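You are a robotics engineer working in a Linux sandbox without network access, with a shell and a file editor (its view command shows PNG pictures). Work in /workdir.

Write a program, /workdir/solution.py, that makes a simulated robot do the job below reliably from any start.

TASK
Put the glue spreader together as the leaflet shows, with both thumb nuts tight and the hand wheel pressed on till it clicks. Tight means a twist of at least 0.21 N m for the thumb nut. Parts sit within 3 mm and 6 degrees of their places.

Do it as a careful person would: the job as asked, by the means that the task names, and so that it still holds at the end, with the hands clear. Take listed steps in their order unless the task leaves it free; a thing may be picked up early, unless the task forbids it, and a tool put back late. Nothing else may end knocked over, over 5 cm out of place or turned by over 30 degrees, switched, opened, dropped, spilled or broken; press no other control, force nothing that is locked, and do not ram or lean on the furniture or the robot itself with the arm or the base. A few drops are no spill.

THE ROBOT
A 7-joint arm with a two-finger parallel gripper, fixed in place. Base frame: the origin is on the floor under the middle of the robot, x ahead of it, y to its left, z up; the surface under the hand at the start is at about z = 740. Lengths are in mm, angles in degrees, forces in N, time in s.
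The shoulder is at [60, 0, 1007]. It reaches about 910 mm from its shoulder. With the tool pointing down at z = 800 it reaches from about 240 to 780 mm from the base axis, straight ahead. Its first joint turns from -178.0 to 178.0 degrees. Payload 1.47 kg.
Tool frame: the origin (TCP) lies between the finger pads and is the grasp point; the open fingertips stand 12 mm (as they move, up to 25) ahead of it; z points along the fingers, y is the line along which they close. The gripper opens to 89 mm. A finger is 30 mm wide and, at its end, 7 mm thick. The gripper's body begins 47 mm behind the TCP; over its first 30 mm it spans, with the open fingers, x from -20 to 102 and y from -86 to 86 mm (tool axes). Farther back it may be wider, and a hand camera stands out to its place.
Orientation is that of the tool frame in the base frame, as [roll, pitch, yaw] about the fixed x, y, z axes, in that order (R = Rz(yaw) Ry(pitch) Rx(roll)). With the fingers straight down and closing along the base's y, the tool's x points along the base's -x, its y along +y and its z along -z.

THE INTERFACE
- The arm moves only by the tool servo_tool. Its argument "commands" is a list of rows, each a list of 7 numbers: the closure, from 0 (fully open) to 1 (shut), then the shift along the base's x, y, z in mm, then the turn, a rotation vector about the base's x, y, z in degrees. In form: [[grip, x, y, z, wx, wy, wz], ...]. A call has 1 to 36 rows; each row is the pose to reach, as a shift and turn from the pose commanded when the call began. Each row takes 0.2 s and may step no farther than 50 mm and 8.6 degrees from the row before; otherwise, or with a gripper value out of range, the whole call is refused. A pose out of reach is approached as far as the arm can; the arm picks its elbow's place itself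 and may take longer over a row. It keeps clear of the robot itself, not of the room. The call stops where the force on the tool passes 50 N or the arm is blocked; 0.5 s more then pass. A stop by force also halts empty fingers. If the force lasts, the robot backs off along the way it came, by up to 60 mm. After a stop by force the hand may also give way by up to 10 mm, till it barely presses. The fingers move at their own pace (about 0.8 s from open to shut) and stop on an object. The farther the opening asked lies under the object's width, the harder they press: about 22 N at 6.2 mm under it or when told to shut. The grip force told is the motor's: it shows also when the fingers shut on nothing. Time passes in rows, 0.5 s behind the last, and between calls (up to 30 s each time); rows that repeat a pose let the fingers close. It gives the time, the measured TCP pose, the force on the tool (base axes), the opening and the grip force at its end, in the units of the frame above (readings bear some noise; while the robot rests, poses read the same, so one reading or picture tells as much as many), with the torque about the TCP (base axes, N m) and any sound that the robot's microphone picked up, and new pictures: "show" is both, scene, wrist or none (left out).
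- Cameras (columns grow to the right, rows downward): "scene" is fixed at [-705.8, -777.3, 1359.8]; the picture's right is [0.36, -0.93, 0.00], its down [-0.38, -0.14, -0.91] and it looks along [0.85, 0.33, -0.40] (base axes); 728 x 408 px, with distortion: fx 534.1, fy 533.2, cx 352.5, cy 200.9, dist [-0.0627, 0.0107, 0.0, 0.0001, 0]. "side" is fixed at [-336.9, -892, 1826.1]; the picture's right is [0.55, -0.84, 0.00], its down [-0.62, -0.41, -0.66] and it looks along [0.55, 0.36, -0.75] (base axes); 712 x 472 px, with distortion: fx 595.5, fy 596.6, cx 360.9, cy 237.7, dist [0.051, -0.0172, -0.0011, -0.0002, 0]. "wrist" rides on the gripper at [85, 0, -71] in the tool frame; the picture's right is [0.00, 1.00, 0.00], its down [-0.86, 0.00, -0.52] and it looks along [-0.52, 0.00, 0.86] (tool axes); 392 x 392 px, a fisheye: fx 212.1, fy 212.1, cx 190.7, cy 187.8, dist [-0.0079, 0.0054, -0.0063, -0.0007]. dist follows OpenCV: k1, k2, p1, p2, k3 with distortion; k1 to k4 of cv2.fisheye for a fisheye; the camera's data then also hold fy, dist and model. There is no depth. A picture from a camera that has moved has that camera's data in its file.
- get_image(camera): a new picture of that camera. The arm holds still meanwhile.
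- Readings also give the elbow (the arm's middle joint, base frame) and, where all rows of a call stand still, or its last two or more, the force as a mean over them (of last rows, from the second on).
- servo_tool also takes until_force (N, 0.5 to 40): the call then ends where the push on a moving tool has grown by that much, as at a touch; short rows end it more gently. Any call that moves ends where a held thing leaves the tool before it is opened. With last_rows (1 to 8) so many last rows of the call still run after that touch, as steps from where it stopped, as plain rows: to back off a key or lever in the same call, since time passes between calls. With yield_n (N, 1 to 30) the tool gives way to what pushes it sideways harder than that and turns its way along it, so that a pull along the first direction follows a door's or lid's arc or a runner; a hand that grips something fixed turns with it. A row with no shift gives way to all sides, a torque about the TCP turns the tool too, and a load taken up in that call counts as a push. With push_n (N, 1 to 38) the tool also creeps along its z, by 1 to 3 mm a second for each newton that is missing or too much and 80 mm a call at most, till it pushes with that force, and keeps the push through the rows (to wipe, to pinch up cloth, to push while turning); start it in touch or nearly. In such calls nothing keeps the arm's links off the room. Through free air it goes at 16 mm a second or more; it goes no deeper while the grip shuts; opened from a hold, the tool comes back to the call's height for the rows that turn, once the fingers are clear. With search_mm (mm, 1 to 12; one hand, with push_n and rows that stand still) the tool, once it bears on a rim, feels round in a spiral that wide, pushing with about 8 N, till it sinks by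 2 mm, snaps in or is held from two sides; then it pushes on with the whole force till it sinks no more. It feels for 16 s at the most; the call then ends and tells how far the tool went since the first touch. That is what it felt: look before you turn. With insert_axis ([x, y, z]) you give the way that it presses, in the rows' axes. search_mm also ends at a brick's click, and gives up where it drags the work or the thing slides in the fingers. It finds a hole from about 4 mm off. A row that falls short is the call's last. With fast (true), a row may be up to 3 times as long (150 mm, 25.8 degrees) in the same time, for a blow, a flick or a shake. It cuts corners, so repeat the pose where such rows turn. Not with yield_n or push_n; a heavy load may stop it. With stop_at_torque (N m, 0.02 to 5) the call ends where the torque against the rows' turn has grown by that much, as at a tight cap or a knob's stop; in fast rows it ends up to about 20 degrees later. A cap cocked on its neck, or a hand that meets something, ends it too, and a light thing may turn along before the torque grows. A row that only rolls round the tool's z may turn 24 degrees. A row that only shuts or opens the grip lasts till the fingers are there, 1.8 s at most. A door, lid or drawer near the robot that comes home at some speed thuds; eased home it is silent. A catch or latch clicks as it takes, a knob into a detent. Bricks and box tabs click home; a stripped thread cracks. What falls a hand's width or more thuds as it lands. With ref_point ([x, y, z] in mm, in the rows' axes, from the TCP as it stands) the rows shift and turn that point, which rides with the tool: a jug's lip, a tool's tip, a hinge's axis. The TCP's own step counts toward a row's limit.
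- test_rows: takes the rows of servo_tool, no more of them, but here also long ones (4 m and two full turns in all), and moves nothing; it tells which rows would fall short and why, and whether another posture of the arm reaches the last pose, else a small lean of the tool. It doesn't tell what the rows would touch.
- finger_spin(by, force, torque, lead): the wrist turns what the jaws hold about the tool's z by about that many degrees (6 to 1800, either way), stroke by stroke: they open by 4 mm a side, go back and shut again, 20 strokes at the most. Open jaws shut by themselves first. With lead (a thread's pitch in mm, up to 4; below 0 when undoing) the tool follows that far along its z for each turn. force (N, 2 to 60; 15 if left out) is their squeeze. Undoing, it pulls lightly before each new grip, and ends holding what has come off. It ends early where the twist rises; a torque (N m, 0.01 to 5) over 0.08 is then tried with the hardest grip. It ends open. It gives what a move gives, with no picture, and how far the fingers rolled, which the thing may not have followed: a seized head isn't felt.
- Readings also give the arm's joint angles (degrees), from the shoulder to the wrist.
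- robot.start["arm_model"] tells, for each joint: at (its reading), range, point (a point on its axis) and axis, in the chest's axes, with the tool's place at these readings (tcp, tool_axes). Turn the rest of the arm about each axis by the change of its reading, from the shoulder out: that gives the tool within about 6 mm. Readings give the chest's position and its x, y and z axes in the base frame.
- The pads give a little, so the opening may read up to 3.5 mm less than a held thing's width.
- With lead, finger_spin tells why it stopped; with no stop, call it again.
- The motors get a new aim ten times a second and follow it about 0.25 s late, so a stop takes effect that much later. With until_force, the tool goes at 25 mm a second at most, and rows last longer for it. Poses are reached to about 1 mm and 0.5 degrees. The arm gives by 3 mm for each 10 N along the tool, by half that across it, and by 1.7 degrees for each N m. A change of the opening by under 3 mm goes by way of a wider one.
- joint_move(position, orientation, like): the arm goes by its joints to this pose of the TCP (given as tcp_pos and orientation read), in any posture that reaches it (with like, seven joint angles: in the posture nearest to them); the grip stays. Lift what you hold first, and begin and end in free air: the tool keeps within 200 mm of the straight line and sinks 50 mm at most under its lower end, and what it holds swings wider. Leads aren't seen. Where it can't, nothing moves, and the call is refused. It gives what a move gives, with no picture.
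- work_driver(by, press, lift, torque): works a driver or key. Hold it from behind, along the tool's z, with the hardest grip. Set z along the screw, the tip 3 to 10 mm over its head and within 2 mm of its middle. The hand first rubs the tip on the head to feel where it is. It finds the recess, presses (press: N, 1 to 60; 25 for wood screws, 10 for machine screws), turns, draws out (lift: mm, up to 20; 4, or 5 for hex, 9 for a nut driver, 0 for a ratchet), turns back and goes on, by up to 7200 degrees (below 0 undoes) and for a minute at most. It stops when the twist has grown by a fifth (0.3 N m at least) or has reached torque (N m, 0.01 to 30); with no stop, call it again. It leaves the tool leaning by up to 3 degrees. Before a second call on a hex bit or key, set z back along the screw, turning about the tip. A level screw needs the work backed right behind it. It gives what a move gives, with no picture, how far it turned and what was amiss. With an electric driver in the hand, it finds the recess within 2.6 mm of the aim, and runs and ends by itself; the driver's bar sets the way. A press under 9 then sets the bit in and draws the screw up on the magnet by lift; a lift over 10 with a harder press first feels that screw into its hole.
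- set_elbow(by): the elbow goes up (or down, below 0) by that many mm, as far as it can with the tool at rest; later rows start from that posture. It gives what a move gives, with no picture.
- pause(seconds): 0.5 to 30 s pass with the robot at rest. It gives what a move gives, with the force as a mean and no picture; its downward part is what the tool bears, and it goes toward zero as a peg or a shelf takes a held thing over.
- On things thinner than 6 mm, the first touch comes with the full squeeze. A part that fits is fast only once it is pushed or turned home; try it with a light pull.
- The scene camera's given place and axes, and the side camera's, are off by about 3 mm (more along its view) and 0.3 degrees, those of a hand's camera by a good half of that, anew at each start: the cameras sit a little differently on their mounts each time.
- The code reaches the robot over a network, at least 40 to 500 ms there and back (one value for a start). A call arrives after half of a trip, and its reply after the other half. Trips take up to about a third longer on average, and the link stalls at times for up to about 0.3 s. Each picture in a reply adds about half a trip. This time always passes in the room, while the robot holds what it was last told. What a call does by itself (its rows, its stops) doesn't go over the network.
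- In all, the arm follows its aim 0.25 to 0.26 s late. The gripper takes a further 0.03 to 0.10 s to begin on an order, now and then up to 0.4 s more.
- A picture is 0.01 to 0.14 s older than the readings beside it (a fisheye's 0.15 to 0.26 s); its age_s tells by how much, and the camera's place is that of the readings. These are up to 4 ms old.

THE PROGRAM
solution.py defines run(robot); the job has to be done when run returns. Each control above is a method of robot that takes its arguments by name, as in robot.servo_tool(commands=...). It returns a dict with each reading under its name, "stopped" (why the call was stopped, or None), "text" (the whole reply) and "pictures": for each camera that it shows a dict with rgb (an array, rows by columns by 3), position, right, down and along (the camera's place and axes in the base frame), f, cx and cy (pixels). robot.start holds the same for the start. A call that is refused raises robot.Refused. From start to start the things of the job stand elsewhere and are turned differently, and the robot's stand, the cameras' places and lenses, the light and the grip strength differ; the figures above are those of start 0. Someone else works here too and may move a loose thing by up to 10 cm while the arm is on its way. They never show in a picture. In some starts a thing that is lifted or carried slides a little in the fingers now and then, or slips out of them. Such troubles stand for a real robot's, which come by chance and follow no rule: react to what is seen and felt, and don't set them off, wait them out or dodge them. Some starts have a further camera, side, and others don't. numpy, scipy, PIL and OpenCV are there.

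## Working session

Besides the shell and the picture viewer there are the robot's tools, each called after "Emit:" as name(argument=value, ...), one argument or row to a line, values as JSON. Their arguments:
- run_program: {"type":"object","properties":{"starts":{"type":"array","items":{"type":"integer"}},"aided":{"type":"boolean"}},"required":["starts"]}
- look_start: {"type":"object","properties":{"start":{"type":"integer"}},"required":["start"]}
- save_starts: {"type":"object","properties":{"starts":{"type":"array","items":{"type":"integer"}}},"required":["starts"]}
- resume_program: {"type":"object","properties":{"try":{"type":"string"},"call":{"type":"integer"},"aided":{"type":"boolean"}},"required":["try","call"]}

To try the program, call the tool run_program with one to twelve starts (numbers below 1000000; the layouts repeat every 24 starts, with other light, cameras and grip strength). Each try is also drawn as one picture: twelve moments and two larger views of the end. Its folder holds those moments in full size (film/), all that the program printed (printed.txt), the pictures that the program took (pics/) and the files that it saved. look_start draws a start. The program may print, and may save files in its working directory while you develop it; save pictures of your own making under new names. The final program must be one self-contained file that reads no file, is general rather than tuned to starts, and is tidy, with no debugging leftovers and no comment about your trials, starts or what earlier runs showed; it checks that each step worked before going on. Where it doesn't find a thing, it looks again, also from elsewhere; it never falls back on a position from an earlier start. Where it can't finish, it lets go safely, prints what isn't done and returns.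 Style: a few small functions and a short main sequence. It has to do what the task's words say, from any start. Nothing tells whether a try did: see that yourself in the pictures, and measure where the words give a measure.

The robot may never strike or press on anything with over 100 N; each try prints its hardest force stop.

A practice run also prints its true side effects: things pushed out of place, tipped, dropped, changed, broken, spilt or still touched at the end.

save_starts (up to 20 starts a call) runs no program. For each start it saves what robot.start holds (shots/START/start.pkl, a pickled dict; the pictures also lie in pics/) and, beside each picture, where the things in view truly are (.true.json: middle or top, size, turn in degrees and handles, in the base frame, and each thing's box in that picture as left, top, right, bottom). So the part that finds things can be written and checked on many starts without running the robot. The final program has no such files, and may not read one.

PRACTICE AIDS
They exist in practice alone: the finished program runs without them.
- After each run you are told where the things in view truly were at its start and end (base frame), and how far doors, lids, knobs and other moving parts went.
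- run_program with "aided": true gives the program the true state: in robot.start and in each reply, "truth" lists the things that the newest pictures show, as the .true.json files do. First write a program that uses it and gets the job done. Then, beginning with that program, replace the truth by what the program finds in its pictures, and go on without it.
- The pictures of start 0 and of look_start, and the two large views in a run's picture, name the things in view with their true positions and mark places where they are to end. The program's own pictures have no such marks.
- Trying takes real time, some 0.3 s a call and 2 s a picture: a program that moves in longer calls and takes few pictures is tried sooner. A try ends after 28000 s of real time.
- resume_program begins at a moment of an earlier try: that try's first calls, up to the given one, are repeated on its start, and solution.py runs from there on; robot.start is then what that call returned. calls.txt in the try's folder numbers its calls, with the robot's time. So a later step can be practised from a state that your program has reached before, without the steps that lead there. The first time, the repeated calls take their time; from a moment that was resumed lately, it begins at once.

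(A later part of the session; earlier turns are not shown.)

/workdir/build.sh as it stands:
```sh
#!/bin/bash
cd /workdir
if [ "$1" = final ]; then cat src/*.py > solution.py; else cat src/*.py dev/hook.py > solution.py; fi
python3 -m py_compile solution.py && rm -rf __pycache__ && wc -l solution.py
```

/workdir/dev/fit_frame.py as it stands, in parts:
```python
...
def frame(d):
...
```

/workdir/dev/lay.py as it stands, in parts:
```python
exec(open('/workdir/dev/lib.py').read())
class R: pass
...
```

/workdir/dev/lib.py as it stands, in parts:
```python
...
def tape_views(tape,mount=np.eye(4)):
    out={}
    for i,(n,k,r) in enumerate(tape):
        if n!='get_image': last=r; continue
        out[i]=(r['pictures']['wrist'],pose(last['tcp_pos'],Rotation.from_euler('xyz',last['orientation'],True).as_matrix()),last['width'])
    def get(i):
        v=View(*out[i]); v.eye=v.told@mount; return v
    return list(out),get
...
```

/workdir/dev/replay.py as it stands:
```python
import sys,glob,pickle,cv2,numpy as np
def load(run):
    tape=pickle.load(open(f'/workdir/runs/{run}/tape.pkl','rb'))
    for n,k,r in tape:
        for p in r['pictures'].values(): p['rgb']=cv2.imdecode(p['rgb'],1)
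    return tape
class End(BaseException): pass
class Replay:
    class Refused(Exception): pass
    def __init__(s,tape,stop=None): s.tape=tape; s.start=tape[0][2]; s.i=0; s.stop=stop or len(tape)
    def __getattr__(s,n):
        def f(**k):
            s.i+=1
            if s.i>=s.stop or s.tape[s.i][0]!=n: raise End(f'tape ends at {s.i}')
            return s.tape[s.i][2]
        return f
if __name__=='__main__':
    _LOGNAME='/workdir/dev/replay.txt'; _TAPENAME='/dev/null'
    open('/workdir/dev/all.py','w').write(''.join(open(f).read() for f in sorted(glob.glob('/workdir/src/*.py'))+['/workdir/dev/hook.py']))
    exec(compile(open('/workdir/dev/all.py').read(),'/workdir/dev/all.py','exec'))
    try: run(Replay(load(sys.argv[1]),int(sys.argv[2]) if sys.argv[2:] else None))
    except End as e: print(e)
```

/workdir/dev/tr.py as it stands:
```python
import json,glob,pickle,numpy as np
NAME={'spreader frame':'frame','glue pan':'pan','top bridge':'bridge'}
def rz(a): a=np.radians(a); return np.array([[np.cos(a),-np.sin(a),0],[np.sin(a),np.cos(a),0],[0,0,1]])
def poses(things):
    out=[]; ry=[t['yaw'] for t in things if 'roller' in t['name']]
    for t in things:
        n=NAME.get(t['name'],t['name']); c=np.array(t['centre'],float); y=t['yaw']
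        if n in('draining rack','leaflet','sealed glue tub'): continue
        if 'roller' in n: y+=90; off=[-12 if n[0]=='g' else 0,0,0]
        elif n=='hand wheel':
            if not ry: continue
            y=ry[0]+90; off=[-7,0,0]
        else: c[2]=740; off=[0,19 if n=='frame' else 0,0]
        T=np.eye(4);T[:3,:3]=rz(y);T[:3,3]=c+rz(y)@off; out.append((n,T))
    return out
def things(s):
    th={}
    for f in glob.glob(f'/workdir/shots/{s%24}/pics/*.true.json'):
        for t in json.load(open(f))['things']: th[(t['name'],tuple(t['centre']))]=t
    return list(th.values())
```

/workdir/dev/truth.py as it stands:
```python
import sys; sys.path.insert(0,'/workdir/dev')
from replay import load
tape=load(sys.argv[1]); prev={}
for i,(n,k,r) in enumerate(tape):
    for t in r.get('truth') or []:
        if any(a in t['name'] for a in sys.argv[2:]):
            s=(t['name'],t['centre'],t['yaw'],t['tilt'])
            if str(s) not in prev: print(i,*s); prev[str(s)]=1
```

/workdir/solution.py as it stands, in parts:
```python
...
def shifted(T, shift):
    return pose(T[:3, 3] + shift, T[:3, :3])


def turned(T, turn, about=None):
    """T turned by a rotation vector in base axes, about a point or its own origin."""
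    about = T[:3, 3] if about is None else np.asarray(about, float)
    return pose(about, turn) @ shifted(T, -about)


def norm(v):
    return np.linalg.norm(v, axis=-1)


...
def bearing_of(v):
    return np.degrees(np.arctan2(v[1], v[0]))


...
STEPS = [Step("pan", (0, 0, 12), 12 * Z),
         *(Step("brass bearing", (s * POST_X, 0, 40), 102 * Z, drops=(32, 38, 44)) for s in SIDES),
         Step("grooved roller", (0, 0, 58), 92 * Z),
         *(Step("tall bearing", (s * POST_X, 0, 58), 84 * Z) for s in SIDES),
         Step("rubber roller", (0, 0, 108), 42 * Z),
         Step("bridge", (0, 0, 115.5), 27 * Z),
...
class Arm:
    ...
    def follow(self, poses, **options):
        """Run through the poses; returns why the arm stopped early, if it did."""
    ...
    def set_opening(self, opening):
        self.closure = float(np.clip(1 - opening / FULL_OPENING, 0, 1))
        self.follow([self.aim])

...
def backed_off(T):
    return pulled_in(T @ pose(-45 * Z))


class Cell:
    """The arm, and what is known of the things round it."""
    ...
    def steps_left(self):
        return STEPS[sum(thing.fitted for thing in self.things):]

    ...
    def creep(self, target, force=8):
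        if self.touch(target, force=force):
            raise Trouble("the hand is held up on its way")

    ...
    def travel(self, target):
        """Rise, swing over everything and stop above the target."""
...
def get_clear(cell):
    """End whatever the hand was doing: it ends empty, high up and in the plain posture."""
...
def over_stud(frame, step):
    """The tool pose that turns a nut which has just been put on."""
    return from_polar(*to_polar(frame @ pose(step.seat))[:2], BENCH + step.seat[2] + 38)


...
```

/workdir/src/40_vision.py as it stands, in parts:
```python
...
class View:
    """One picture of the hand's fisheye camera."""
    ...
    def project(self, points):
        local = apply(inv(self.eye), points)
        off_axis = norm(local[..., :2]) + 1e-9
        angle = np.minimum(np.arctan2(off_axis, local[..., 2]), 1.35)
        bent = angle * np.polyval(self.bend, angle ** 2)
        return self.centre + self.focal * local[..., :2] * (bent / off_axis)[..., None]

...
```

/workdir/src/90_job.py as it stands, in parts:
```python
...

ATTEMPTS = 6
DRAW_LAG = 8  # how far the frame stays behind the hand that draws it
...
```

```bash
cd /workdir && python3 dev/sum.py 034; grep -h "heard" runs/034*/log.txt | sed 's/.*heard: //' | cut -d' ' -f1 | sort | uniq -c
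```

```text
034_start144 | pan <x0.0 z1.7 r-0> 0 (.74 0.7) | bras <x0.3 z-1.4 r0> 0 (.57 0.3) | bras 0 (.62 1.0) | groo 0 (.64 1.2) | tall 0 (.63 1.8) | tall 0 (.65 0.8) | rubb 0 (.67 1.1) | brid 0 (.78 0.5) | thum 
    !! the fingers did not get hold of the thumb nut find_astray inspect t0 | thum 1 T (.57 0.5) | thum 1 T (.56 0.4) | hand 0 *snap
034_start146 | pan <x-0.0 z1.6 r-0> 0 (.67 1.2) | bras 0 (.65 0.7) | bras 0 (.68 0.5) | groo 0 (.60 1.0) | tall 0 (.67 0.6) | tall 0 (.73 0.6) | rubb <x-0.0 z-1.2 r0> 1 (.59 1.2) | brid 0 (.90 0.7) | thum 1 T (.65 0.2) | thum 1 T (.50 1.3) | hand <x-0.2 z-1.2 r-0> 0 *snap
034_start147 | pan <x-0.0 z-1.1 r0> 0 (.67 0.9) | bras <x-1.3 z4.7 r0> 1 (.66 1.0) | bras 
    !! the brass bearing is not where it was find_astray inspect t0 | bras 0 (.56 0.7) | groo 0 (.69 0.8) | tall 0 (.62 0.4) | tall 1 (.69 0.6) | rubb 0 (.64 0.6) | brid <x-0.6 z1.3 r-0> 0 (.88 0.7) | thum <x-0.0 z-1.1 r0> 1 T (.61 0.3) | thum 1 T (.61 0.4) | hand 0 *snap
034_start148 park set_down *thud 
    !! the tall bearing slipped out of the fingers find_astray inspect t0 draw_frame | pan 
    !! the pan slipped out of the fingers find_astray inspect t0 | pan <x-0.0 z1.5 r0> 0 (.74 1.2) | bras 0 (.57 0.4) | bras 
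    !! the brass bearing slipped out of the fingers find_astray inspect t0 | bras 
    !! the brass bearing slipped out of the fingers find_astray inspect t90 | bras park set_down *thud 
    !! the brass bearing slipped out of the fingers find_astray inspect t180 | bras park set_down inspect t90 park set_down *thud 
    !! the brass bearing slipped out of the fingers find_astray inspect t0 | bras 1 (.69 1.1) | groo 0 (.52 1.2) | tall 1 (.58 0.6) | tall 0 (.66 0.8) | rubb <x0.0 z2.4 r0> 0 (.64 1.1) | brid 0 (.85 0.7) | thum 1 T (.54 0.4) | thum 1 T (.54 1.0) | hand 0 *snap
034_start149 | pan 1 (.57 1.0) | bras *thud 
    !! the brass bearing slipped out of the fingers find_astray inspect t0 | bras 1 (.60 0.8) | bras 0 (.87 0.6) | groo 0 (.58 0.9) | tall 0 (.72 0.6) | tall <x0.0 z2.7 r0> 3 (.64 1.5) | rubb 1 (.62 0.7) | brid 0 (.78 0.3) | thum 1 T (.61 0.4) | thum 1 T (.60 1.3) | hand 0 *snap
034_start150 | pan 
    !! the pan slipped out of the fingers find_astray inspect t0 | pan <x0.0 z1.5 r-0> 0 (.67 0.8) | bras 0 (.69 1.4) | bras 0 (.71 0.5) | groo 0 (.57 0.8) | tall 0 (.71 1.0) | tall <x-0.7 z1.7 r0> 0 (.83 1.5) | rubb 0 (.58 0.7) | brid 0 (.89 0.5) | thum 4 T (.56 1.2) | thum 1 T (.61 0.8) | hand 0 *snap
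034_start151 draw_frame | pan <x0.0 z1.8 r-0> 0 (.63 1.3) | bras <x0.4 z-1.1 r0> 0 (.77 1.1) | bras park 
    !! the brass bearing is not where it was find_astray inspect t0 | bras park set_down 0 (.46 0.8) | groo 0 (.62 0.5) | tall 0 (.72 0.2) | tall <x-0.0 z-1.2 r-0> 0 (.61 0.7) | rubb 0 (.62 0.8) | brid 0 (.84 0.9) | thum 1 T (.71 0.9) | thum <x-0.0 z-1.4 r0> 1 T (.57 0.5) | hand 0 *snap
034_start152 draw_frame | pan <x-0.2 z1.5 r-0> 0 (.62 0.6) | bras 0 (.78 1.0) | bras <x-0.1 z-1.0 r0> 0 (.49 0.5) | groo 0 (.72 0.6) | tall 0 (.62 0.2) | tall 0 (.61 0.7) | rubb 0 (.63 0.9) | brid 0 (.85 0.6) | thum 5 T (.66 1.2) | thum 1 T (.58 0.5) | hand <x-0.2 z-1.3 r-0> 0 *snap
034_start153 | pan 
    !! the pan is not where it was find_astray inspect t0 | pan 0 (.69 1.0) | bras 0 (.68 0.3) | bras 0 (.58 0.3) | groo 0 (.60 0.9) | tall 0 (.66 0.7) | tall 0 (.60 0.8) | rubb 0 (.62 0.6) | brid 0 (.74 0.3) | thum 1 T (.60 0.2) | thum 1 T (.57 0.7) | hand 0 *snap
034_start154 | pan 1 (.70 0.7) | bras <x-0.3 z1.2 r0> 2 (.72 0.4) | bras 0 (.67 0.4) | groo 0 (.64 0.9) | tall 0 (.60 0.6) | tall 0 (.69 0.8) | rubb 0 (.69 0.5) | brid 0 (.75 0.5) | thum 2 T (.48 0.8) | thum 1 T (.62 0.7) | hand 0 *snap
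034_start155 | pan park set_down 0 (.69 0.7) | bras 0 (.59 0.7) | bras 
    !! the brass bearing is not where it was find_astray inspect t0 | bras <x0.9 z-1.7 r-0> 0 (.74 1.0) | groo 0 (.62 0.4) | tall 0 (.63 0.5) | tall 0 (.69 0.3) | rubb 0 (.67 1.3) | brid 0 (.89 0.5) | thum 1 T (.58 0.4) | thum 1 T (.58 0.4) | hand 0 *snap
034_start158 | pan <x-0.0 z1.6 r0> 0 (.46 1.2) | bras <x-0.2 z-1.5 r0> 0 (.63 0.4) | bras 0 (.67 0.5) | groo <x0.1 z-1.0 r0> 0 (.62 0.5) | tall 1 (.73 0.5) | tall park set_down <x-0.0 z-1.2 r0> 0 (.76 1.4) | rubb <x-0.0 z-1.4 r0> 0 (.64 1.1) | brid 0 (.86 0.6) | thum 1 T (.64 1.3) | thum 3 T (.58 0.6) | hand <x-0.3 z-1.1 r0> 0 *snap
     12 snap
      4 thud
```

View /workdir/runs/034_start148/film.png

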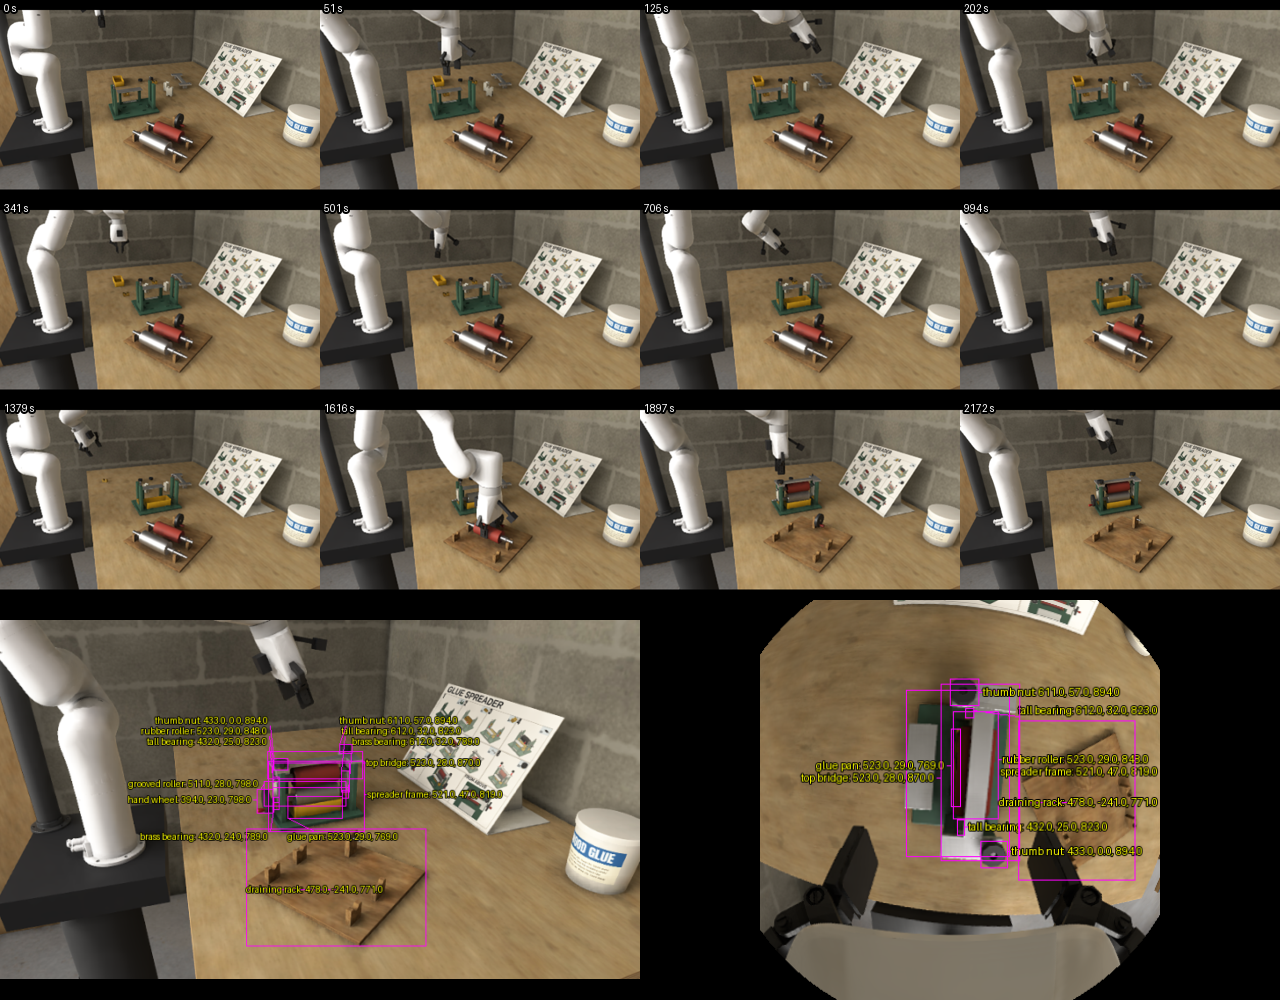

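```bash
cd /workdir && sed -i 's/^ATTEMPTS = 6$/ATTEMPTS = 10/' src/90_job.py && diff <(cat old/src_v4/*.py dev/hook.py) runs/027_start118/solution.py | grep '^>' | tail -45; cat runs/027_start118/printed.txt | cut -c1-400
```

```text
>             r=getattr(s.r,n)(**k); _TAPE.append((n,k,_pack(r)))
>             if n!='get_image':
> 
> _CELLS=[]; _init=Cell.__init__
> def _i(s,r): _init(s,r); _CELLS.append(s)
> Cell.__init__=_i
> _run0=_run
> def _run(robot):
>     _run0(robot); cell=_CELLS[0]; arm=cell.arm
>     if cell.steps_left(): return
>     def nut(p): return min(((norm(np.array(t['centre'][:2])-p[:2]), t['yaw']) for t in robot.get_image(camera="wrist")['truth'] if 'nut' in t['name']))[1]
>     for step in STEPS[8:10]:
>         target = over_stud(cell.frame.pose, step) ; target = shifted(target, -6*Z)
>         y = nut(target[:3,3]); b = bearing_of(target[:3,1]); target = turned(target, Z*wrap(y-b,36))
>         arm.set_opening(42); cell.travel(target); cell.creep(target); out=[nut(target[:3,3])]
>         arm.set_opening(0); out.append((arm.width, nut(target[:3,3])))
>         T=arm.aim
>         for k in range(1,22):
>             arm.follow([turned(T,-Z*1.5*k)]*3); r=arm.reply
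>             out.append((round(1.5*k,1), r['ft_torque'][2], nut(target[:3,3]), round(arm.width,1)) + tuple(l for l in r['text'].split('\n') if 'heard' in l))
>             if abs(r['ft_torque'][2])>0.5: break
>         print(*out)
>         arm.set_opening(44)
>         cell.creep(backed_off(arm.pose))
>     get_clear(cell)
Setback: the thumb nut slipped out of the fingers.
Setback: the thumb nut slipped out of the fingers.
The glue spreader is put together.
135.0 (29.5, 135.0) (1.5, 0.19, 135.0, 29.5) (3.0, 0.14, 135.0, 29.5) (4.5, 0.33, 134.0, 29.5) (6.0, 0.3, 134.0, 30.0) (7.5, 0.21, 134.0, 30.0) (9.0, 0.27, 134.0, 30.0) (10.5, 0.22, 134.0, 30.0) (12.0, 0.16, 134.0, 30.0) (13.5, 0.11, 134.0, 30.0) (15.0, 0.07, 134.0, 30.0) (16.5, -0.03, 134.0, 29.7) (18.0, 0.04, 134.0, 29.7) (19.5, 0.05, 134.0, 29.7) (21.0, 0.09, 134.0, 29.1) (22.5, -0.03, 134.0, 2
-139.0 (28.4, -139.0) (1.5, -0.18, -139.0, 28.0) (3.0, -0.11, -139.0, 28.0) (4.5, 0.16, -139.0, 27.7) (6.0, 0.35, -139.0, 27.7) (7.5, 0.24, -141.0, 28.1) (9.0, 0.46, -142.0, 28.1) (10.5, 0.46, -143.0, 28.1) (12.0, 0.48, -144.0, 28.1) (13.5, 0.36, -145.0, 28.1) (15.0, 0.29, -146.0, 28.5) (16.5, 0.45, -146.0, 28.5) (18.0, 0.32, -147.0, 28.8) (19.5, 0.34, -147.0, 28.8) (21.0, 0.4, -147.0, 28.8) (22.5
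```

```bash
cd /workdir && ./build.sh && cat >> solution.py <<'EOF'

_CELLS=[]; _init=Cell.__init__
def _i(s,r): _init(s,r); _CELLS.append(s)
Cell.__init__=_i
_run0=_run
def _run(robot):
    _run0(robot); cell=_CELLS[0]; arm=cell.arm
    if cell.steps_left(): return
    def nut(p): return min(((norm(np.array(t['centre'][:2])-p[:2]), t['yaw']) for t in robot.get_image(camera="wrist")['truth'] if 'nut' in t['name']))[1]
    def twist(T):
        out=[]
        for _ in range(8):
            arm.follow([T]); out.append(arm.reply['ft_torque'][2])
        return np.mean(out)
    for step in STEPS[8:10]:
        target = shifted(over_stud(cell.frame.pose, step), -6*Z)
        y = nut(target[:3,3]); b = bearing_of(target[:3,1]); target = turned(target, Z*((y-b+18)%36-18))
        arm.set_opening(42); cell.travel(target); cell.creep(target); zero=twist(arm.aim); y0=nut(target[:3,3])
        arm.set_opening(0); T=arm.aim; out=[]
        for k in range(0,10):
            t=twist(turned(T,-Z*1.5*k))-zero; d=(nut(target[:3,3])-y0+180)%360-180
            out.append('%.2f:%d'%(t,d))
            if abs(d)>=3: break
        print('twist:nut turn',*out)
        arm.set_opening(44)
        cell.creep(backed_off(arm.pose))
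    get_clear(cell)
EOF
```

```text
1597 solution.py
```

Emit:
run_program(
  starts=[146,154,158],
  aided=true,
)

```text
start 146: the program ran to its end; ended at 3786 s after 1157 calls; force stops 0; side effects: none; picture: runs/035_start146/film.png
truly, at the start (base frame, mm): spreader frame middle [564.0, -241.0, 819.0], turned 179.0 degrees; glue pan middle [516.0, -66.0, 756.0], turned -93.0 degrees; brass bearing middle [387.0, 275.0, 749.0], turned 3.0 degrees; tall bearing middle [735.0, -20.0, 765.0], turned 109.0 degrees; brass bearing middle [348.0, -16.0, 749.0], turned -180.0 degrees; tall bearing middle [358.0, -253.0, 765.0], turned 16.0 degrees; grooved roller middle [438.0, -508.0, 779.0], turned 147.0 degrees; rubber roller middle [512.0, -542.0, 779.0], turned 147.0 degrees; top bridge middle [632.0, 93.0, 755.0], turned -81.0 degrees; thumb nut middle [405.0, -155.0, 748.0], turned -175.0 degrees; thumb nut middle [300.0, 33.0, 748.0], turned -143.0 degrees; hand wheel middle [583.0, -587.0, 787.0], turned 75.0 degrees
truly, at the end (base frame, mm): spreader frame middle [564.0, -241.0, 819.0], turned 179.0 degrees; glue pan middle [564.0, -260.0, 769.0], turned 0.0 degrees; brass bearing middle [654.0, -261.0, 789.0], turned 179.0 degrees; tall bearing middle [654.0, -261.0, 823.0], turned -1.0 degrees; brass bearing middle [474.0, -259.0, 789.0], turned -1.0 degrees; tall bearing middle [474.0, -259.0, 823.0], turned -1.0 degrees; grooved roller middle [553.0, -260.0, 798.0], turned 89.0 degrees; rubber roller middle [565.0, -260.0, 848.0], turned -91.0 degrees; top bridge middle [565.0, -260.0, 870.0], turned 179.0 degrees; thumb nut middle [576.0, 80.0, 748.0], turned -164.0 degrees; thumb nut middle [474.0, -284.0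, 894.0], turned -175.0 degrees; hand wheel middle [583.0, -587.0, 787.0], turned 81.0 degrees; draining rack middle [515.0, -544.0, 771.0], turned -123.0 degrees
Setback: the brass bearing does not go in.
Setback: the fingers did not get hold of the thumb nut.
Setback: the thumb nut did not get tight: the grip shut on nothing.
Setback: the thumb nut is not to be seen.
Setback: the thumb nut is not to be seen.
Setback: the thumb nut is not to be seen.
Setback: the thumb nut is not to be seen.
Setback: the thumb nut is not to be seen.
Setback: the thumb nut is not to be seen.
Setback: the thumb nut is not to be seen.
Setback: the thumb nut is not to be seen.
Not done: thumb nut, hand wheel.

start 154: the program ran to its end; ended at 1722 s after 634 calls; force stops 0; side effects: none; picture: runs/035_start154/film.png
truly, at the start (base frame, mm): spreader frame middle [430.0, 133.0, 819.0], turned -116.0 degrees; glue pan middle [782.0, 18.0, 756.0], turned 71.0 degrees; brass bearing middle [544.0, 355.0, 749.0], turned 127.0 degrees; tall bearing middle [443.0, 355.0, 765.0], turned -110.0 degrees; brass bearing middle [764.0, 283.0, 749.0], turned 139.0 degrees; tall bearing middle [613.0, -12.0, 765.0], turned -11.0 degrees; grooved roller middle [438.0, -223.0, 779.0], turned -171.0 degrees; rubber roller middle [515.0, -198.0, 779.0], turned -171.0 degrees; top bridge middle [765.0, 411.0, 755.0], turned -162.0 degrees; thumb nut middle [679.0, 156.0, 748.0], turned 170.0 degrees; thumb nut middle [641.0, 248.0, 748.0], turned -129.0 degrees; hand wheel middle [598.0, -184.0, 787.0], turned 117.0 degrees
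truly, at the end (base frame, mm): spreader frame middle [430.0, 133.0, 819.0], turned -116.0 degrees; glue pan middle [447.0, 124.0, 769.0], turned -116.0 degrees; brass bearing middle [407.0, 44.0, 789.0], turned 64.0 degrees; tall bearing middle [407.0, 43.0, 823.0], turned -116.0 degrees; brass bearing middle [486.0, 206.0, 789.0], turned -116.0 degrees; tall bearing middle [486.0, 206.0, 823.0], turned -116.0 degrees; grooved roller middle [442.0, 115.0, 798.0], turned 154.0 degrees; rubber roller middle [447.0, 125.0, 848.0], turned -26.0 degrees; top bridge middle [446.0, 124.0, 870.0], turned -116.0 degrees; thumb nut middle [464.0, 217.0, 894.0], turned 144.0 degrees; thumb nut middle [430.0, 33.0, 894.0], turned 168.0 degrees; hand wheel middle [391.0, 10.0, 798.0], turned -26.0 degrees
Setback: the pan slipped out of the fingers.
Setback: the thumb nut slipped out of the fingers.
The glue spreader is put together.
twist:nut turn 0.17:0 0.22:-1 0.26:-1 0.28:-2 0.30:-2 0.24:-3
twist:nut turn 0.09:0 0.19:-1 0.15:-1 0.21:-2 0.16:-2 0.00:-2 0.11:-2 0.14:-2 0.05:-2 0.03:-2

start 158: the program ran to its end; ended at 1331 s after 552 calls; force stops 0; side effects: none; picture: runs/035_start158/film.png
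truly, at the start (base frame, mm): spreader frame middle [529.0, 84.0, 819.0], turned 99.0 degrees; glue pan middle [721.0, -9.0, 756.0], turned -6.0 degrees; brass bearing middle [553.0, 267.0, 749.0], turned 141.0 degrees; tall bearing middle [335.0, 228.0, 765.0], turned -95.0 degrees; brass bearing middle [393.0, 80.0, 749.0], turned 26.0 degrees; tall bearing middle [800.0, 215.0, 765.0], turned -166.0 degrees; grooved roller middle [514.0, -288.0, 779.0], turned -154.0 degrees; rubber roller middle [580.0, -242.0, 779.0], turned -154.0 degrees; top bridge middle [618.0, 430.0, 755.0], turned -8.0 degrees; thumb nut middle [464.0, 512.0, 748.0], turned 31.0 degrees; thumb nut middle [699.0, 271.0, 748.0], turned 36.0 degrees; hand wheel middle [656.0, -205.0, 787.0], turned 133.0 degrees
truly, at the end (base frame, mm): spreader frame middle [529.0, 84.0, 819.0], turned 99.0 degrees; glue pan middle [510.0, 80.0, 769.0], turned -81.0 degrees; brass bearing middle [524.0, -9.0, 789.0], turned 99.0 degrees; tall bearing middle [495.0, 169.0, 823.0], turned -81.0 degrees; brass bearing middle [495.0, 169.0, 789.0], turned 100.0 degrees; tall bearing middle [524.0, -9.0, 823.0], turned -81.0 degrees; grooved roller middle [508.0, 91.0, 798.0], turned 9.0 degrees; rubber roller middle [509.0, 80.0, 848.0], turned 9.0 degrees; top bridge middle [511.0, 80.0, 870.0], turned 99.0 degrees; thumb nut middle [471.0, 165.0, 894.0], turned -46.0 degrees; thumb nut middle [549.0, -4.0, 894.0], turned 0.0 degrees; hand wheel middle [489.0, 206.0, 798.0], turned -171.0 degrees; draining rack middle [584.0, -240.0, 771.0], turned -64.0 degrees
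Setback: the brass bearing is not where it was.
The glue spreader is put together.
twist:nut turn 0.09:0 0.17:0 0.13:0 0.23:0 0.14:0 0.13:0 0.15:-1 0.09:-1 0.07:-1 0.05:0
twist:nut turn -0.16:1 -0.15:1 0.07:1 0.08:1 0.18:0 0.26:-1 0.25:-2 0.25:-3
```

```bash
cd /workdir && python3 dev/sum.py 035_start146 | cut -c1-300; python3 dev/truth.py 035_start146 nut | head -30; n=$(grep -n "did not get hold" runs/035_start146/log.txt | cut -d: -f1); sed -n "$((n-14)),$((n+125))p" runs/035_start146/log.txt | grep -v "picture$" | grep -v "servo" | cut -c1-220
```

```text
035_start146 | pan <x-0.0 z1.0 r-0> 0 (.69 1.7) | bras 0 (.72 0.8) | bras <x-0.5 z-4.0 r0> 6 13 <x0.1 z1.2 r0> 21 
    !! the brass bearing does not go in set_down | bras <x0.2 z1.3 r0> 0 (.76 0.8) | groo 0 (.60 1.1) | tall 1 (.74 1.0) | tall 1 (.80 1.0) | rubb 0 (.58 0.4) | brid 0 (.89 0.6) | thum 1 T (.64 0.2) | thum 
    !! the fingers did not get hold of the thumb nut find_astray inspect t0 | thum 1 *thud 
    !! the thumb nut did not get tight: the grip shut on nothing find_astray find_astray find_astray inspect tnothing inspect tnothing find_astray find_astray find_astray inspect tnothing | thum 
    !! the thumb nut is not to be seen find_astray find_astray inspect tnothing find_astray inspect tnothing inspect tnothing inspect tnothing find_astray inspect tnothing inspect tnothing find_astray find_astray | thum 
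    !! the thumb nut is not to be seen find_astray find_astray find_astray inspect tnothing find_astray inspect tnothing inspect tnothing inspect tnothing find_astray find_astray | thum 
    !! the thumb nut is not to be seen find_astray find_astray inspect tnothing find_astray inspect tnothing inspect tnothing inspect tnothing find_astray inspect tnothing find_astray inspect tnothing find_astray | thum 
    !! the thumb nut is not to be seen find_astray find_astray find_astray inspect tnothing inspect tnothing find_astray inspect tnothing find_astray find_astray | thum 
    !! the thumb nut is not to be seen find_astray find_astray find_astray inspect tnothing find_astray inspect tnothing find_astray find_astray | thum 
    !! the thumb nut is not to be seen find_astray find_astray find_astray inspect tnothing inspect tnothing find_astray inspect tnothing find_astray find_astray | thum 
    !! the thumb nut is not to be seen find_astray find_astray find_astray inspect tnothing inspect tnothing find_astray inspect tnothing find_astray find_astray | thum 
    !! the thumb nut is not to be seen
0 thumb nut [405.0, -155.0, 748.0] -175.0 0
0 thumb nut [300.0, 33.0, 748.0] -143.0 0
387 thumb nut [300.0, 33.0, 749.0] -143.0 1
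388 thumb nut [300.0, 34.0, 774.0] -143.0 1
389 thumb nut [299.0, 33.0, 934.0] -142.0 1
390 thumb nut [474.0, -284.0, 933.0] -144.0 1
391 thumb nut [474.0, -284.0, 933.0] -143.0 1
392 thumb nut [474.0, -283.0, 910.0] -143.0 1
393 thumb nut [474.0, -284.0, 910.0] -143.0 1
395 thumb nut [474.0, -284.0, 901.0] -143.0 0
401 thumb nut [474.0, -284.0, 898.0] -117.0 0
402 thumb nut [474.0, -284.0, 895.0] 53.0 0
403 thumb nut [474.0, -284.0, 894.0] -175.0 0
461 thumb nut [406.0, -156.0, 749.0] -174.0 0
462 thumb nut [405.0, -155.0, 774.0] -174.0 0
463 thumb nut [407.0, -155.0, 933.0] -174.0 0
464 thumb nut [646.0, -232.0, 933.0] -178.0 0
465 thumb nut [655.0, -235.0, 935.0] -178.0 0
466 thumb nut [654.0, -235.0, 934.0] -178.0 0
467 thumb nut [655.0, -235.0, 911.0] -178.0 0
470 thumb nut [655.0, -236.0, 903.0] -178.0 0
471 thumb nut [660.0, -238.0, 901.0] -161.0 45
478 thumb nut [661.0, -238.0, 900.0] -159.0 48
479 thumb nut [576.0, 80.0, 748.0] -164.0 180
  fit[check_seat] ['thumb nut'] match 0.64 moved [ 0.03 -0.15  0.01] [-0.23  1.2   0.91] at [ 473.55 -283.81  885.51] -179.6
>> do_step thumb nut
  plan[fetch] tool [ 0.    0.   30.75] z [ 0.  0. -1.] w 28.5 c0.0 [-24. 378. 771.   0.   0.   8.] [-22. 640. 916.   0.  -0.   3.]
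>> pick thumb nut
  refit thumb nut score 0.43 moved [-0.2  -0.07 -0.  ] -26.7 at [ 405.19 -154.5   740.  ]
  refit thumb nut score 0.50 moved [ 0.07 -0.1  -0.  ] -5.4 at [ 405.21 -154.62  740.  ]
!! TROUBLE the fingers did not get hold of the thumb nut
>> get_clear
   #416 t=1062 joint   -> [454.3, -172.5, 1029.7] F [0.7, -0.4, -0.1] w 40.0 [-17, -25, -6, 138, -4, 45, 3]
>> survey
  refit hand wheel score 0.30 moved [ 0.09  0.63 -0.  ] 0.5 at [ 587.19 -581.95  786.9 ]
>> find_astray thumb nut 0
>> inspect thumb nut 0
  fit[inspect] ['thumb nut'] match 0.55 moved [-1.33 -1.86 -0.25] [-13.44   5.91 -10.21] at [ 405.54 -154.78  739.46] 77.6
  fit[inspect] ['thumb nut'] match 0.27 moved [-3.83  3.   -1.48] [ 7.35 14.84 -2.91] at [ 393.16 -151.12  748.64] 74.6
  fit[inspect] ['thumb nut'] match 0.22 moved [ 0.48 -2.48 -1.23] [-5.63 -9.96  0.1 ] at [ 418.11 -159.13  749.67] 83.5
  fit[inspect] ['thumb nut'] match 0.39 moved [-0.8  -0.04 -2.38] [-0.83  9.13 -8.65] at [ 404.76 -154.8   762.23] -67.0
  inspected [ 405.45 -154.6   740.  ] tilt 0
<< inspect 11.3s
<< find_astray 16.1s
  mount [-0.25  0.44  3.17] [-0.13  0.13  0.04]
   frame  [ 564.4 -240.5  818.5] 179.5 tilt 0
   leaflet  [ 877.6 -112.3  877.5] -85.0 tilt 0
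   rack  [ 517.2 -545.8  770.9] -122.5 tilt 0
   hand wheel  [ 583.6 -587.7  786.9] -122.0 tilt 0
   pan FITTED [ 564.3 -259.5  768. ] -0.5 tilt 0
   brass bearing FITTED [ 474.  -258.6  789. ] -0.5 tilt 0
   brass bearing FITTED [ 654.6 -260.3  789. ] 179.5 tilt 0
   grooved roller FITTED [ 552.3 -259.3  798. ] 179.5 tilt 0
   tall bearing FITTED [ 474.  -258.6  823. ] 179.5 tilt 0
   tall bearing FITTED [ 654.6 -260.3  823. ] -0.5 tilt 0
   rubber roller FITTED [ 564.3 -259.5  848. ] -0.5 tilt 180
   bridge FITTED [ 564.3 -259.5  870.5] 179.5 tilt 0
   thumb nut FITTED [ 473.7 -283.6  894. ] 179.5 tilt 0
   thumb nut  [ 405.4 -154.6  748.5] 77.6 tilt 0
<< survey 21.7s
>> make_room
>> do_step thumb nut
  plan[fetch] tool [ 0.    0.   30.75] z [ 0.  0. -1.] w 28.5 c0.0 [-24. 378. 771.   0.   0.  12.] [-22. 640. 916.   0.  -0.   3.]
>> pick thumb nut
  refit thumb nut score 0.46 moved [-0.02 -0.94  0.  ] -5.5 at [ 406.36 -154.82  740.  ]
  refit thumb nut score 0.48 moved [-0.38  0.81  0.  ] 3.7 at [ 405.47 -154.93  740.  ]
>> insert thumb nut
  held thumb nut match0 0.42 best 0.42(1) shift [-0.   -0.    0.98] turn [0. 0. 0.]
>> feel_in 9.5 5
>> release
>> tighten thumb nut
   #478 t=1288 finge  {'by': 1080, 'force': 15, 'torque': 0.4, 'lead': 1.25} -> [653.9, -235.7, 924.7] F [-0.3, 0.5, 0.3] w 43.4 mean force: [-0.07, 0.02, 0.12] fingers rolled: 1080.0 strokes: 7
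   #479 t=1317 finge  {'by': 1080, 'force': 15, 'torque': 0.4, 'lead': 1.25} -> [653.7, -234.9, 922.0] F [-0.8, -0.4, -0.5] w 0.0 mean force: [0.01, 0.14, 0.03] heard: thud fingers rolled: 170.0 strokes: 2 stopped: the g
!! TROUBLE the thumb nut did not get tight: the grip shut on nothing
>> get_clear
   #484 t=1326 joint   -> [459.8, -157.6, 1030.2] F [-0.5, 0.2, 0.0] w 36.1 [-14, -26, -7, 139, -5, 45, 4]
>> survey
```

```bash
cd /workdir && for r in 035_start158 035_start154 024_start86; do echo $r; python3 dev/truth.py $r nut | grep -E " 89[0-9]" ; grep "fingers rolled" runs/$r/log.txt | sed 's/{.*fingers/ fingers/' | cut -c1-100; done
```

```text
035_start158
294 thumb nut [471.0, 165.0, 898.0] 20.0 0
295 thumb nut [471.0, 165.0, 895.0] -158.0 0
296 thumb nut [471.0, 165.0, 894.0] -46.0 0
324 thumb nut [549.0, -4.0, 898.0] 58.0 0
325 thumb nut [549.0, -4.0, 895.0] -129.0 0
326 thumb nut [549.0, -4.0, 894.0] 2.0 0
423 thumb nut [471.0, 165.0, 894.0] -47.0 0
431 thumb nut [549.0, -4.0, 894.0] 3.0 0
482 thumb nut [549.0, -4.0, 894.0] 4.0 0
530 thumb nut [549.0, -4.0, 894.0] 1.0 0
539 thumb nut [549.0, -4.0, 894.0] 0.0 0
   #294 t=807 finge   fingers rolled: 1047.0 strokes: 7
   #295 t=866 finge   fingers rolled: 910.0 strokes: 6
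   #296 t=900 finge   fingers rolled: 248.0 strokes: 4 stopped: the twist at the wrist rose to the t
   #324 t=1014 finge   fingers rolled: 1050.0 strokes: 7
   #325 t=1074 finge   fingers rolled: 900.0 strokes: 6
   #326 t=1108 finge   fingers rolled: 223.0 strokes: 4 stopped: the twist at the wrist rose to the 
035_start154
348 thumb nut [430.0, 33.0, 898.0] -153.0 0
349 thumb nut [430.0, 33.0, 895.0] 6.0 0
350 thumb nut [430.0, 33.0, 894.0] 171.0 0
426 thumb nut [463.0, 217.0, 898.0] -154.0 0
427 thumb nut [463.0, 217.0, 895.0] 35.0 0
428 thumb nut [463.0, 217.0, 894.0] 146.0 0
480 thumb nut [430.0, 33.0, 894.0] 170.0 0
497 thumb nut [430.0, 33.0, 894.0] 169.0 0
515 thumb nut [430.0, 33.0, 894.0] 168.0 0
548 thumb nut [463.0, 217.0, 894.0] 145.0 0
568 thumb nut [463.0, 217.0, 894.0] 144.0 0
582 thumb nut [464.0, 217.0, 894.0] 144.0 0
   #348 t=993 finge   fingers rolled: 1080.0 strokes: 7
   #349 t=1053 finge   fingers rolled: 920.0 strokes: 6
   #350 t=1086 finge   fingers rolled: 183.0 strokes: 4 stopped: the twist at the wrist rose to the 
   #426 t=1363 finge   fingers rolled: 1050.0 strokes: 7
   #427 t=1422 finge   fingers rolled: 900.0 strokes: 6
   #428 t=1458 finge   fingers rolled: 248.0 strokes: 4 stopped: the twist at the wrist rose to the 
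024_start86
302 thumb nut [471.0, 165.0, 898.0] 21.0 0
303 thumb nut [471.0, 165.0, 895.0] -152.0 0
304 thumb nut [471.0, 165.0, 894.0] -38.0 0
332 thumb nut [549.0, -4.0, 898.0] 60.0 0
333 thumb nut [549.0, -4.0, 895.0] -129.0 0
334 thumb nut [471.0, 165.0, 894.0] -37.0 0
334 thumb nut [549.0, -4.0, 894.0] 8.0 0
   #302 t=908 finge   fingers rolled: 1050.0 strokes: 7
   #303 t=970 finge   fingers rolled: 900.0 strokes: 6
   #304 t=1004 finge   fingers rolled: 247.0 strokes: 4 stopped: the twist at the wrist rose to the 
   #332 t=1126 finge   fingers rolled: 1050.0 strokes: 7
   #333 t=1187 finge   fingers rolled: 900.0 strokes: 6
   #334 t=1221 finge   fingers rolled: 222.0 strokes: 4 stopped: the twist at the wrist rose to the 
```

```bash
cd /workdir && export OMP_NUM_THREADS=1 OPENBLAS_NUM_THREADS=1; grep -E "^   #(39[0-7]|46[4-9]|47[0-7]) |held thumb" runs/035_start146/log.txt | cut -c1-240; cat dev/mont.py | head -20; python3 - <<'EOF'
exec(open('/workdir/dev/lib.py').read())
tape=load('035_start146')
ims=[]
for i,(n,k,r) in enumerate(tape):
    if n=='get_image' and (i in (391,466) or 484<i<530):
        p=r['pictures']['wrist']; v=View(p,np.eye(4),40)
        P=(576,80,748) if i>480 else ((655,-235,934) if i>400 else (474,-284,933))
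        u=v.project(np.array(P,float))
        if 20<u[0]<370 and 20<u[1]<370:
            h=20 if i>480 else 60
            c=cv2.getRectSubPix(p['rgb'],(2*h,2*h),tuple(map(float,u))); c=cv2.resize(c,(240,240),interpolation=cv2.INTER_CUBIC)
            cv2.putText(c,str(i),(3,15),0,.5,(255,0,255),1); ims.append(c)
ims=ims[:10]+[ims[0]*0]*(10-len(ims[:10]))
cv2.imwrite('/workdir/m.png',np.vstack([np.hstack(ims[:5]),np.hstack(ims[5:])])[...,::-1])
EOF
```

```text
   #390 t=860 servo 23r g1.00 d[174.2, -317.5, -0.2]  -> [476.0, -285.1, 956.0] F [0.8, 0.0, -0.8] w 29.9
   #391 picture
  held thumb nut match0 0.47 best 0.48(1) shift [ 0.01 -0.    0.03] turn [ 0.    0.01 -0.  ]
   #392 t=863 servo 8r g1.00 d[0.0, 0.0, -23.5] {'until_force': 6} -> [476.7, -284.2, 932.3] F [0.4, -0.2, -0.5] w 29.9
   #393 t=865 servo 5r g1.00 d[0.0, 0.0, 0.0]  -> [476.5, -284.5, 932.3] F [0.0, -0.2, -0.2] w 29.9 mean force: [0.09, -0.08, -0.08]
   #394 t=866 servo 1r g1.00 d[-0.1, -0.1, 0.1]  -> [476.5, -284.5, 932.3] F [-0.1, 0.5, 0.1] w 29.9
   #395 t=868 servo 16r g1.00 d[-0.0, -0.1, -16.0] {'until_force': 5} -> [476.5, -284.5, 924.2] F [-0.6, 1.4, 0.3] w 29.9 stopped in row 12: TOUCH
   #396 t=870 servo 1r g0.59 d[0.0, 0.0, 0.0]  -> [476.5, -284.5, 924.2] F [0.4, 0.2, 0.3] w 36.7 mean force: [0.08, 0.03, 0.09]
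   #397 t=873 servo 13r g0.59 d[5.8, -1.4, 44.6] {'until_force': 8} -> [481.9, -286.8, 969.0] F [-1.1, -0.2, 0.1] w 36.7
   #464 t=1206 servo 16r g1.00 d[241.0, -76.8, -0.0]  -> [644.4, -232.0, 955.5] F [-1.0, 0.3, 0.3] w 27.9
   #465 t=1207 servo 1r g1.00 d[8.8, -3.4, 0.0]  -> [653.5, -234.9, 957.4] F [0.0, -0.1, 0.3] w 27.9
   #466 picture
  held thumb nut match0 0.42 best 0.42(1) shift [-0.   -0.    0.98] turn [0. 0. 0.]
   #467 t=1210 servo 8r g1.00 d[0.1, -0.0, -22.8] {'until_force': 6} -> [654.6, -234.9, 932.9] F [0.5, -0.3, -0.2] w 27.9
   #468 t=1212 servo 5r g1.00 d[0.0, 0.0, 0.0]  -> [654.4, -235.0, 933.0] F [0.0, 0.2, -0.6] w 27.9 mean force: [0.06, -0.06, -0.18]
   #469 t=1213 servo 1r g1.00 d[-0.0, -0.1, 0.1]  -> [654.4, -235.0, 933.0] F [-0.3, -0.1, 0.0] w 27.9
   #470 t=1216 servo 16r g1.00 d[0.0, -0.0, -16.0] {'until_force': 5} -> [653.9, -235.3, 925.3] F [-3.6, 0.6, -0.4] w 27.9 stopped in row 11: TOUCH
   #471 t=1217 servo 1r g0.59 d[0.0, 0.0, 0.0]  -> [655.0, -235.2, 927.3] F [0.1, 0.0, 0.6] w 36.0 mean force: [0.01, 0.31, 0.04]
   #472 t=1220 servo 13r g0.59 d[0.4, 0.0, 46.7] {'until_force': 8} -> [654.8, -235.3, 973.4] F [-1.4, -0.1, -0.5] w 36.0
   #473 t=1221 servo 1r g0.53 d[0.0, 0.0, 0.0]  -> [654.8, -235.2, 973.3] F [1.2, -0.4, -0.5] w 42.2 mean force: [0.11, -0.05, -0.16]
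   #474 t=1222 servo 1r g0.53 d[-9.0, 3.5, 0.7]  -> [645.8, -232.0, 975.0] F [0.1, -0.3, -0.3] w 42.2
   #475 t=1223 servo 1r g0.53 d[-0.0, -0.1, -23.6]  -> [644.5, -231.6, 951.4] F [0.5, -0.5, -0.1] w 42.2
   #476 t=1224 servo 1r g0.53 d[9.2, -3.6, -0.2]  -> [654.0, -235.2, 951.0] F [0.4, -0.9, -0.1] w 42.2
   #477 t=1226 servo 9r g0.53 d[0.1, -0.0, -26.6] {'until_force': 8} -> [655.4, -235.6, 925.2] F [-0.7, -0.3, 0.5] w 42.2
import sys, numpy as np
from PIL import Image, ImageDraw
def mont(files, cols, out, scale=1, labels=None):
    ims=[Image.open(f).convert('RGB') if isinstance(f,str) else Image.fromarray(f) for f in files]
    ims=[i.resize((int(i.width*scale),int(i.height*scale)),Image.LANCZOS) for i in ims]
    w=max(i.width for i in ims);h=max(i.height for i in ims)
    rows=(len(ims)+cols-1)//cols
    M=Image.new('RGB',(w*cols,h*rows))
    for k,i in enumerate(ims):
        M.paste(i,((k%cols)*w,(k//cols)*h))
        ImageDraw.Draw(M).text(((k%cols)*w+3,(k//cols)*h+3),str(labels[k] if labels else k),fill=(255,255,0))
    M.save(out)
if __name__=='__main__':
    mont(sys.argv[4:],int(sys.argv[2]),sys.argv[1],float(sys.argv[3]),labels=[f.split('/')[-1] for f in sys.argv[4:]])
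```

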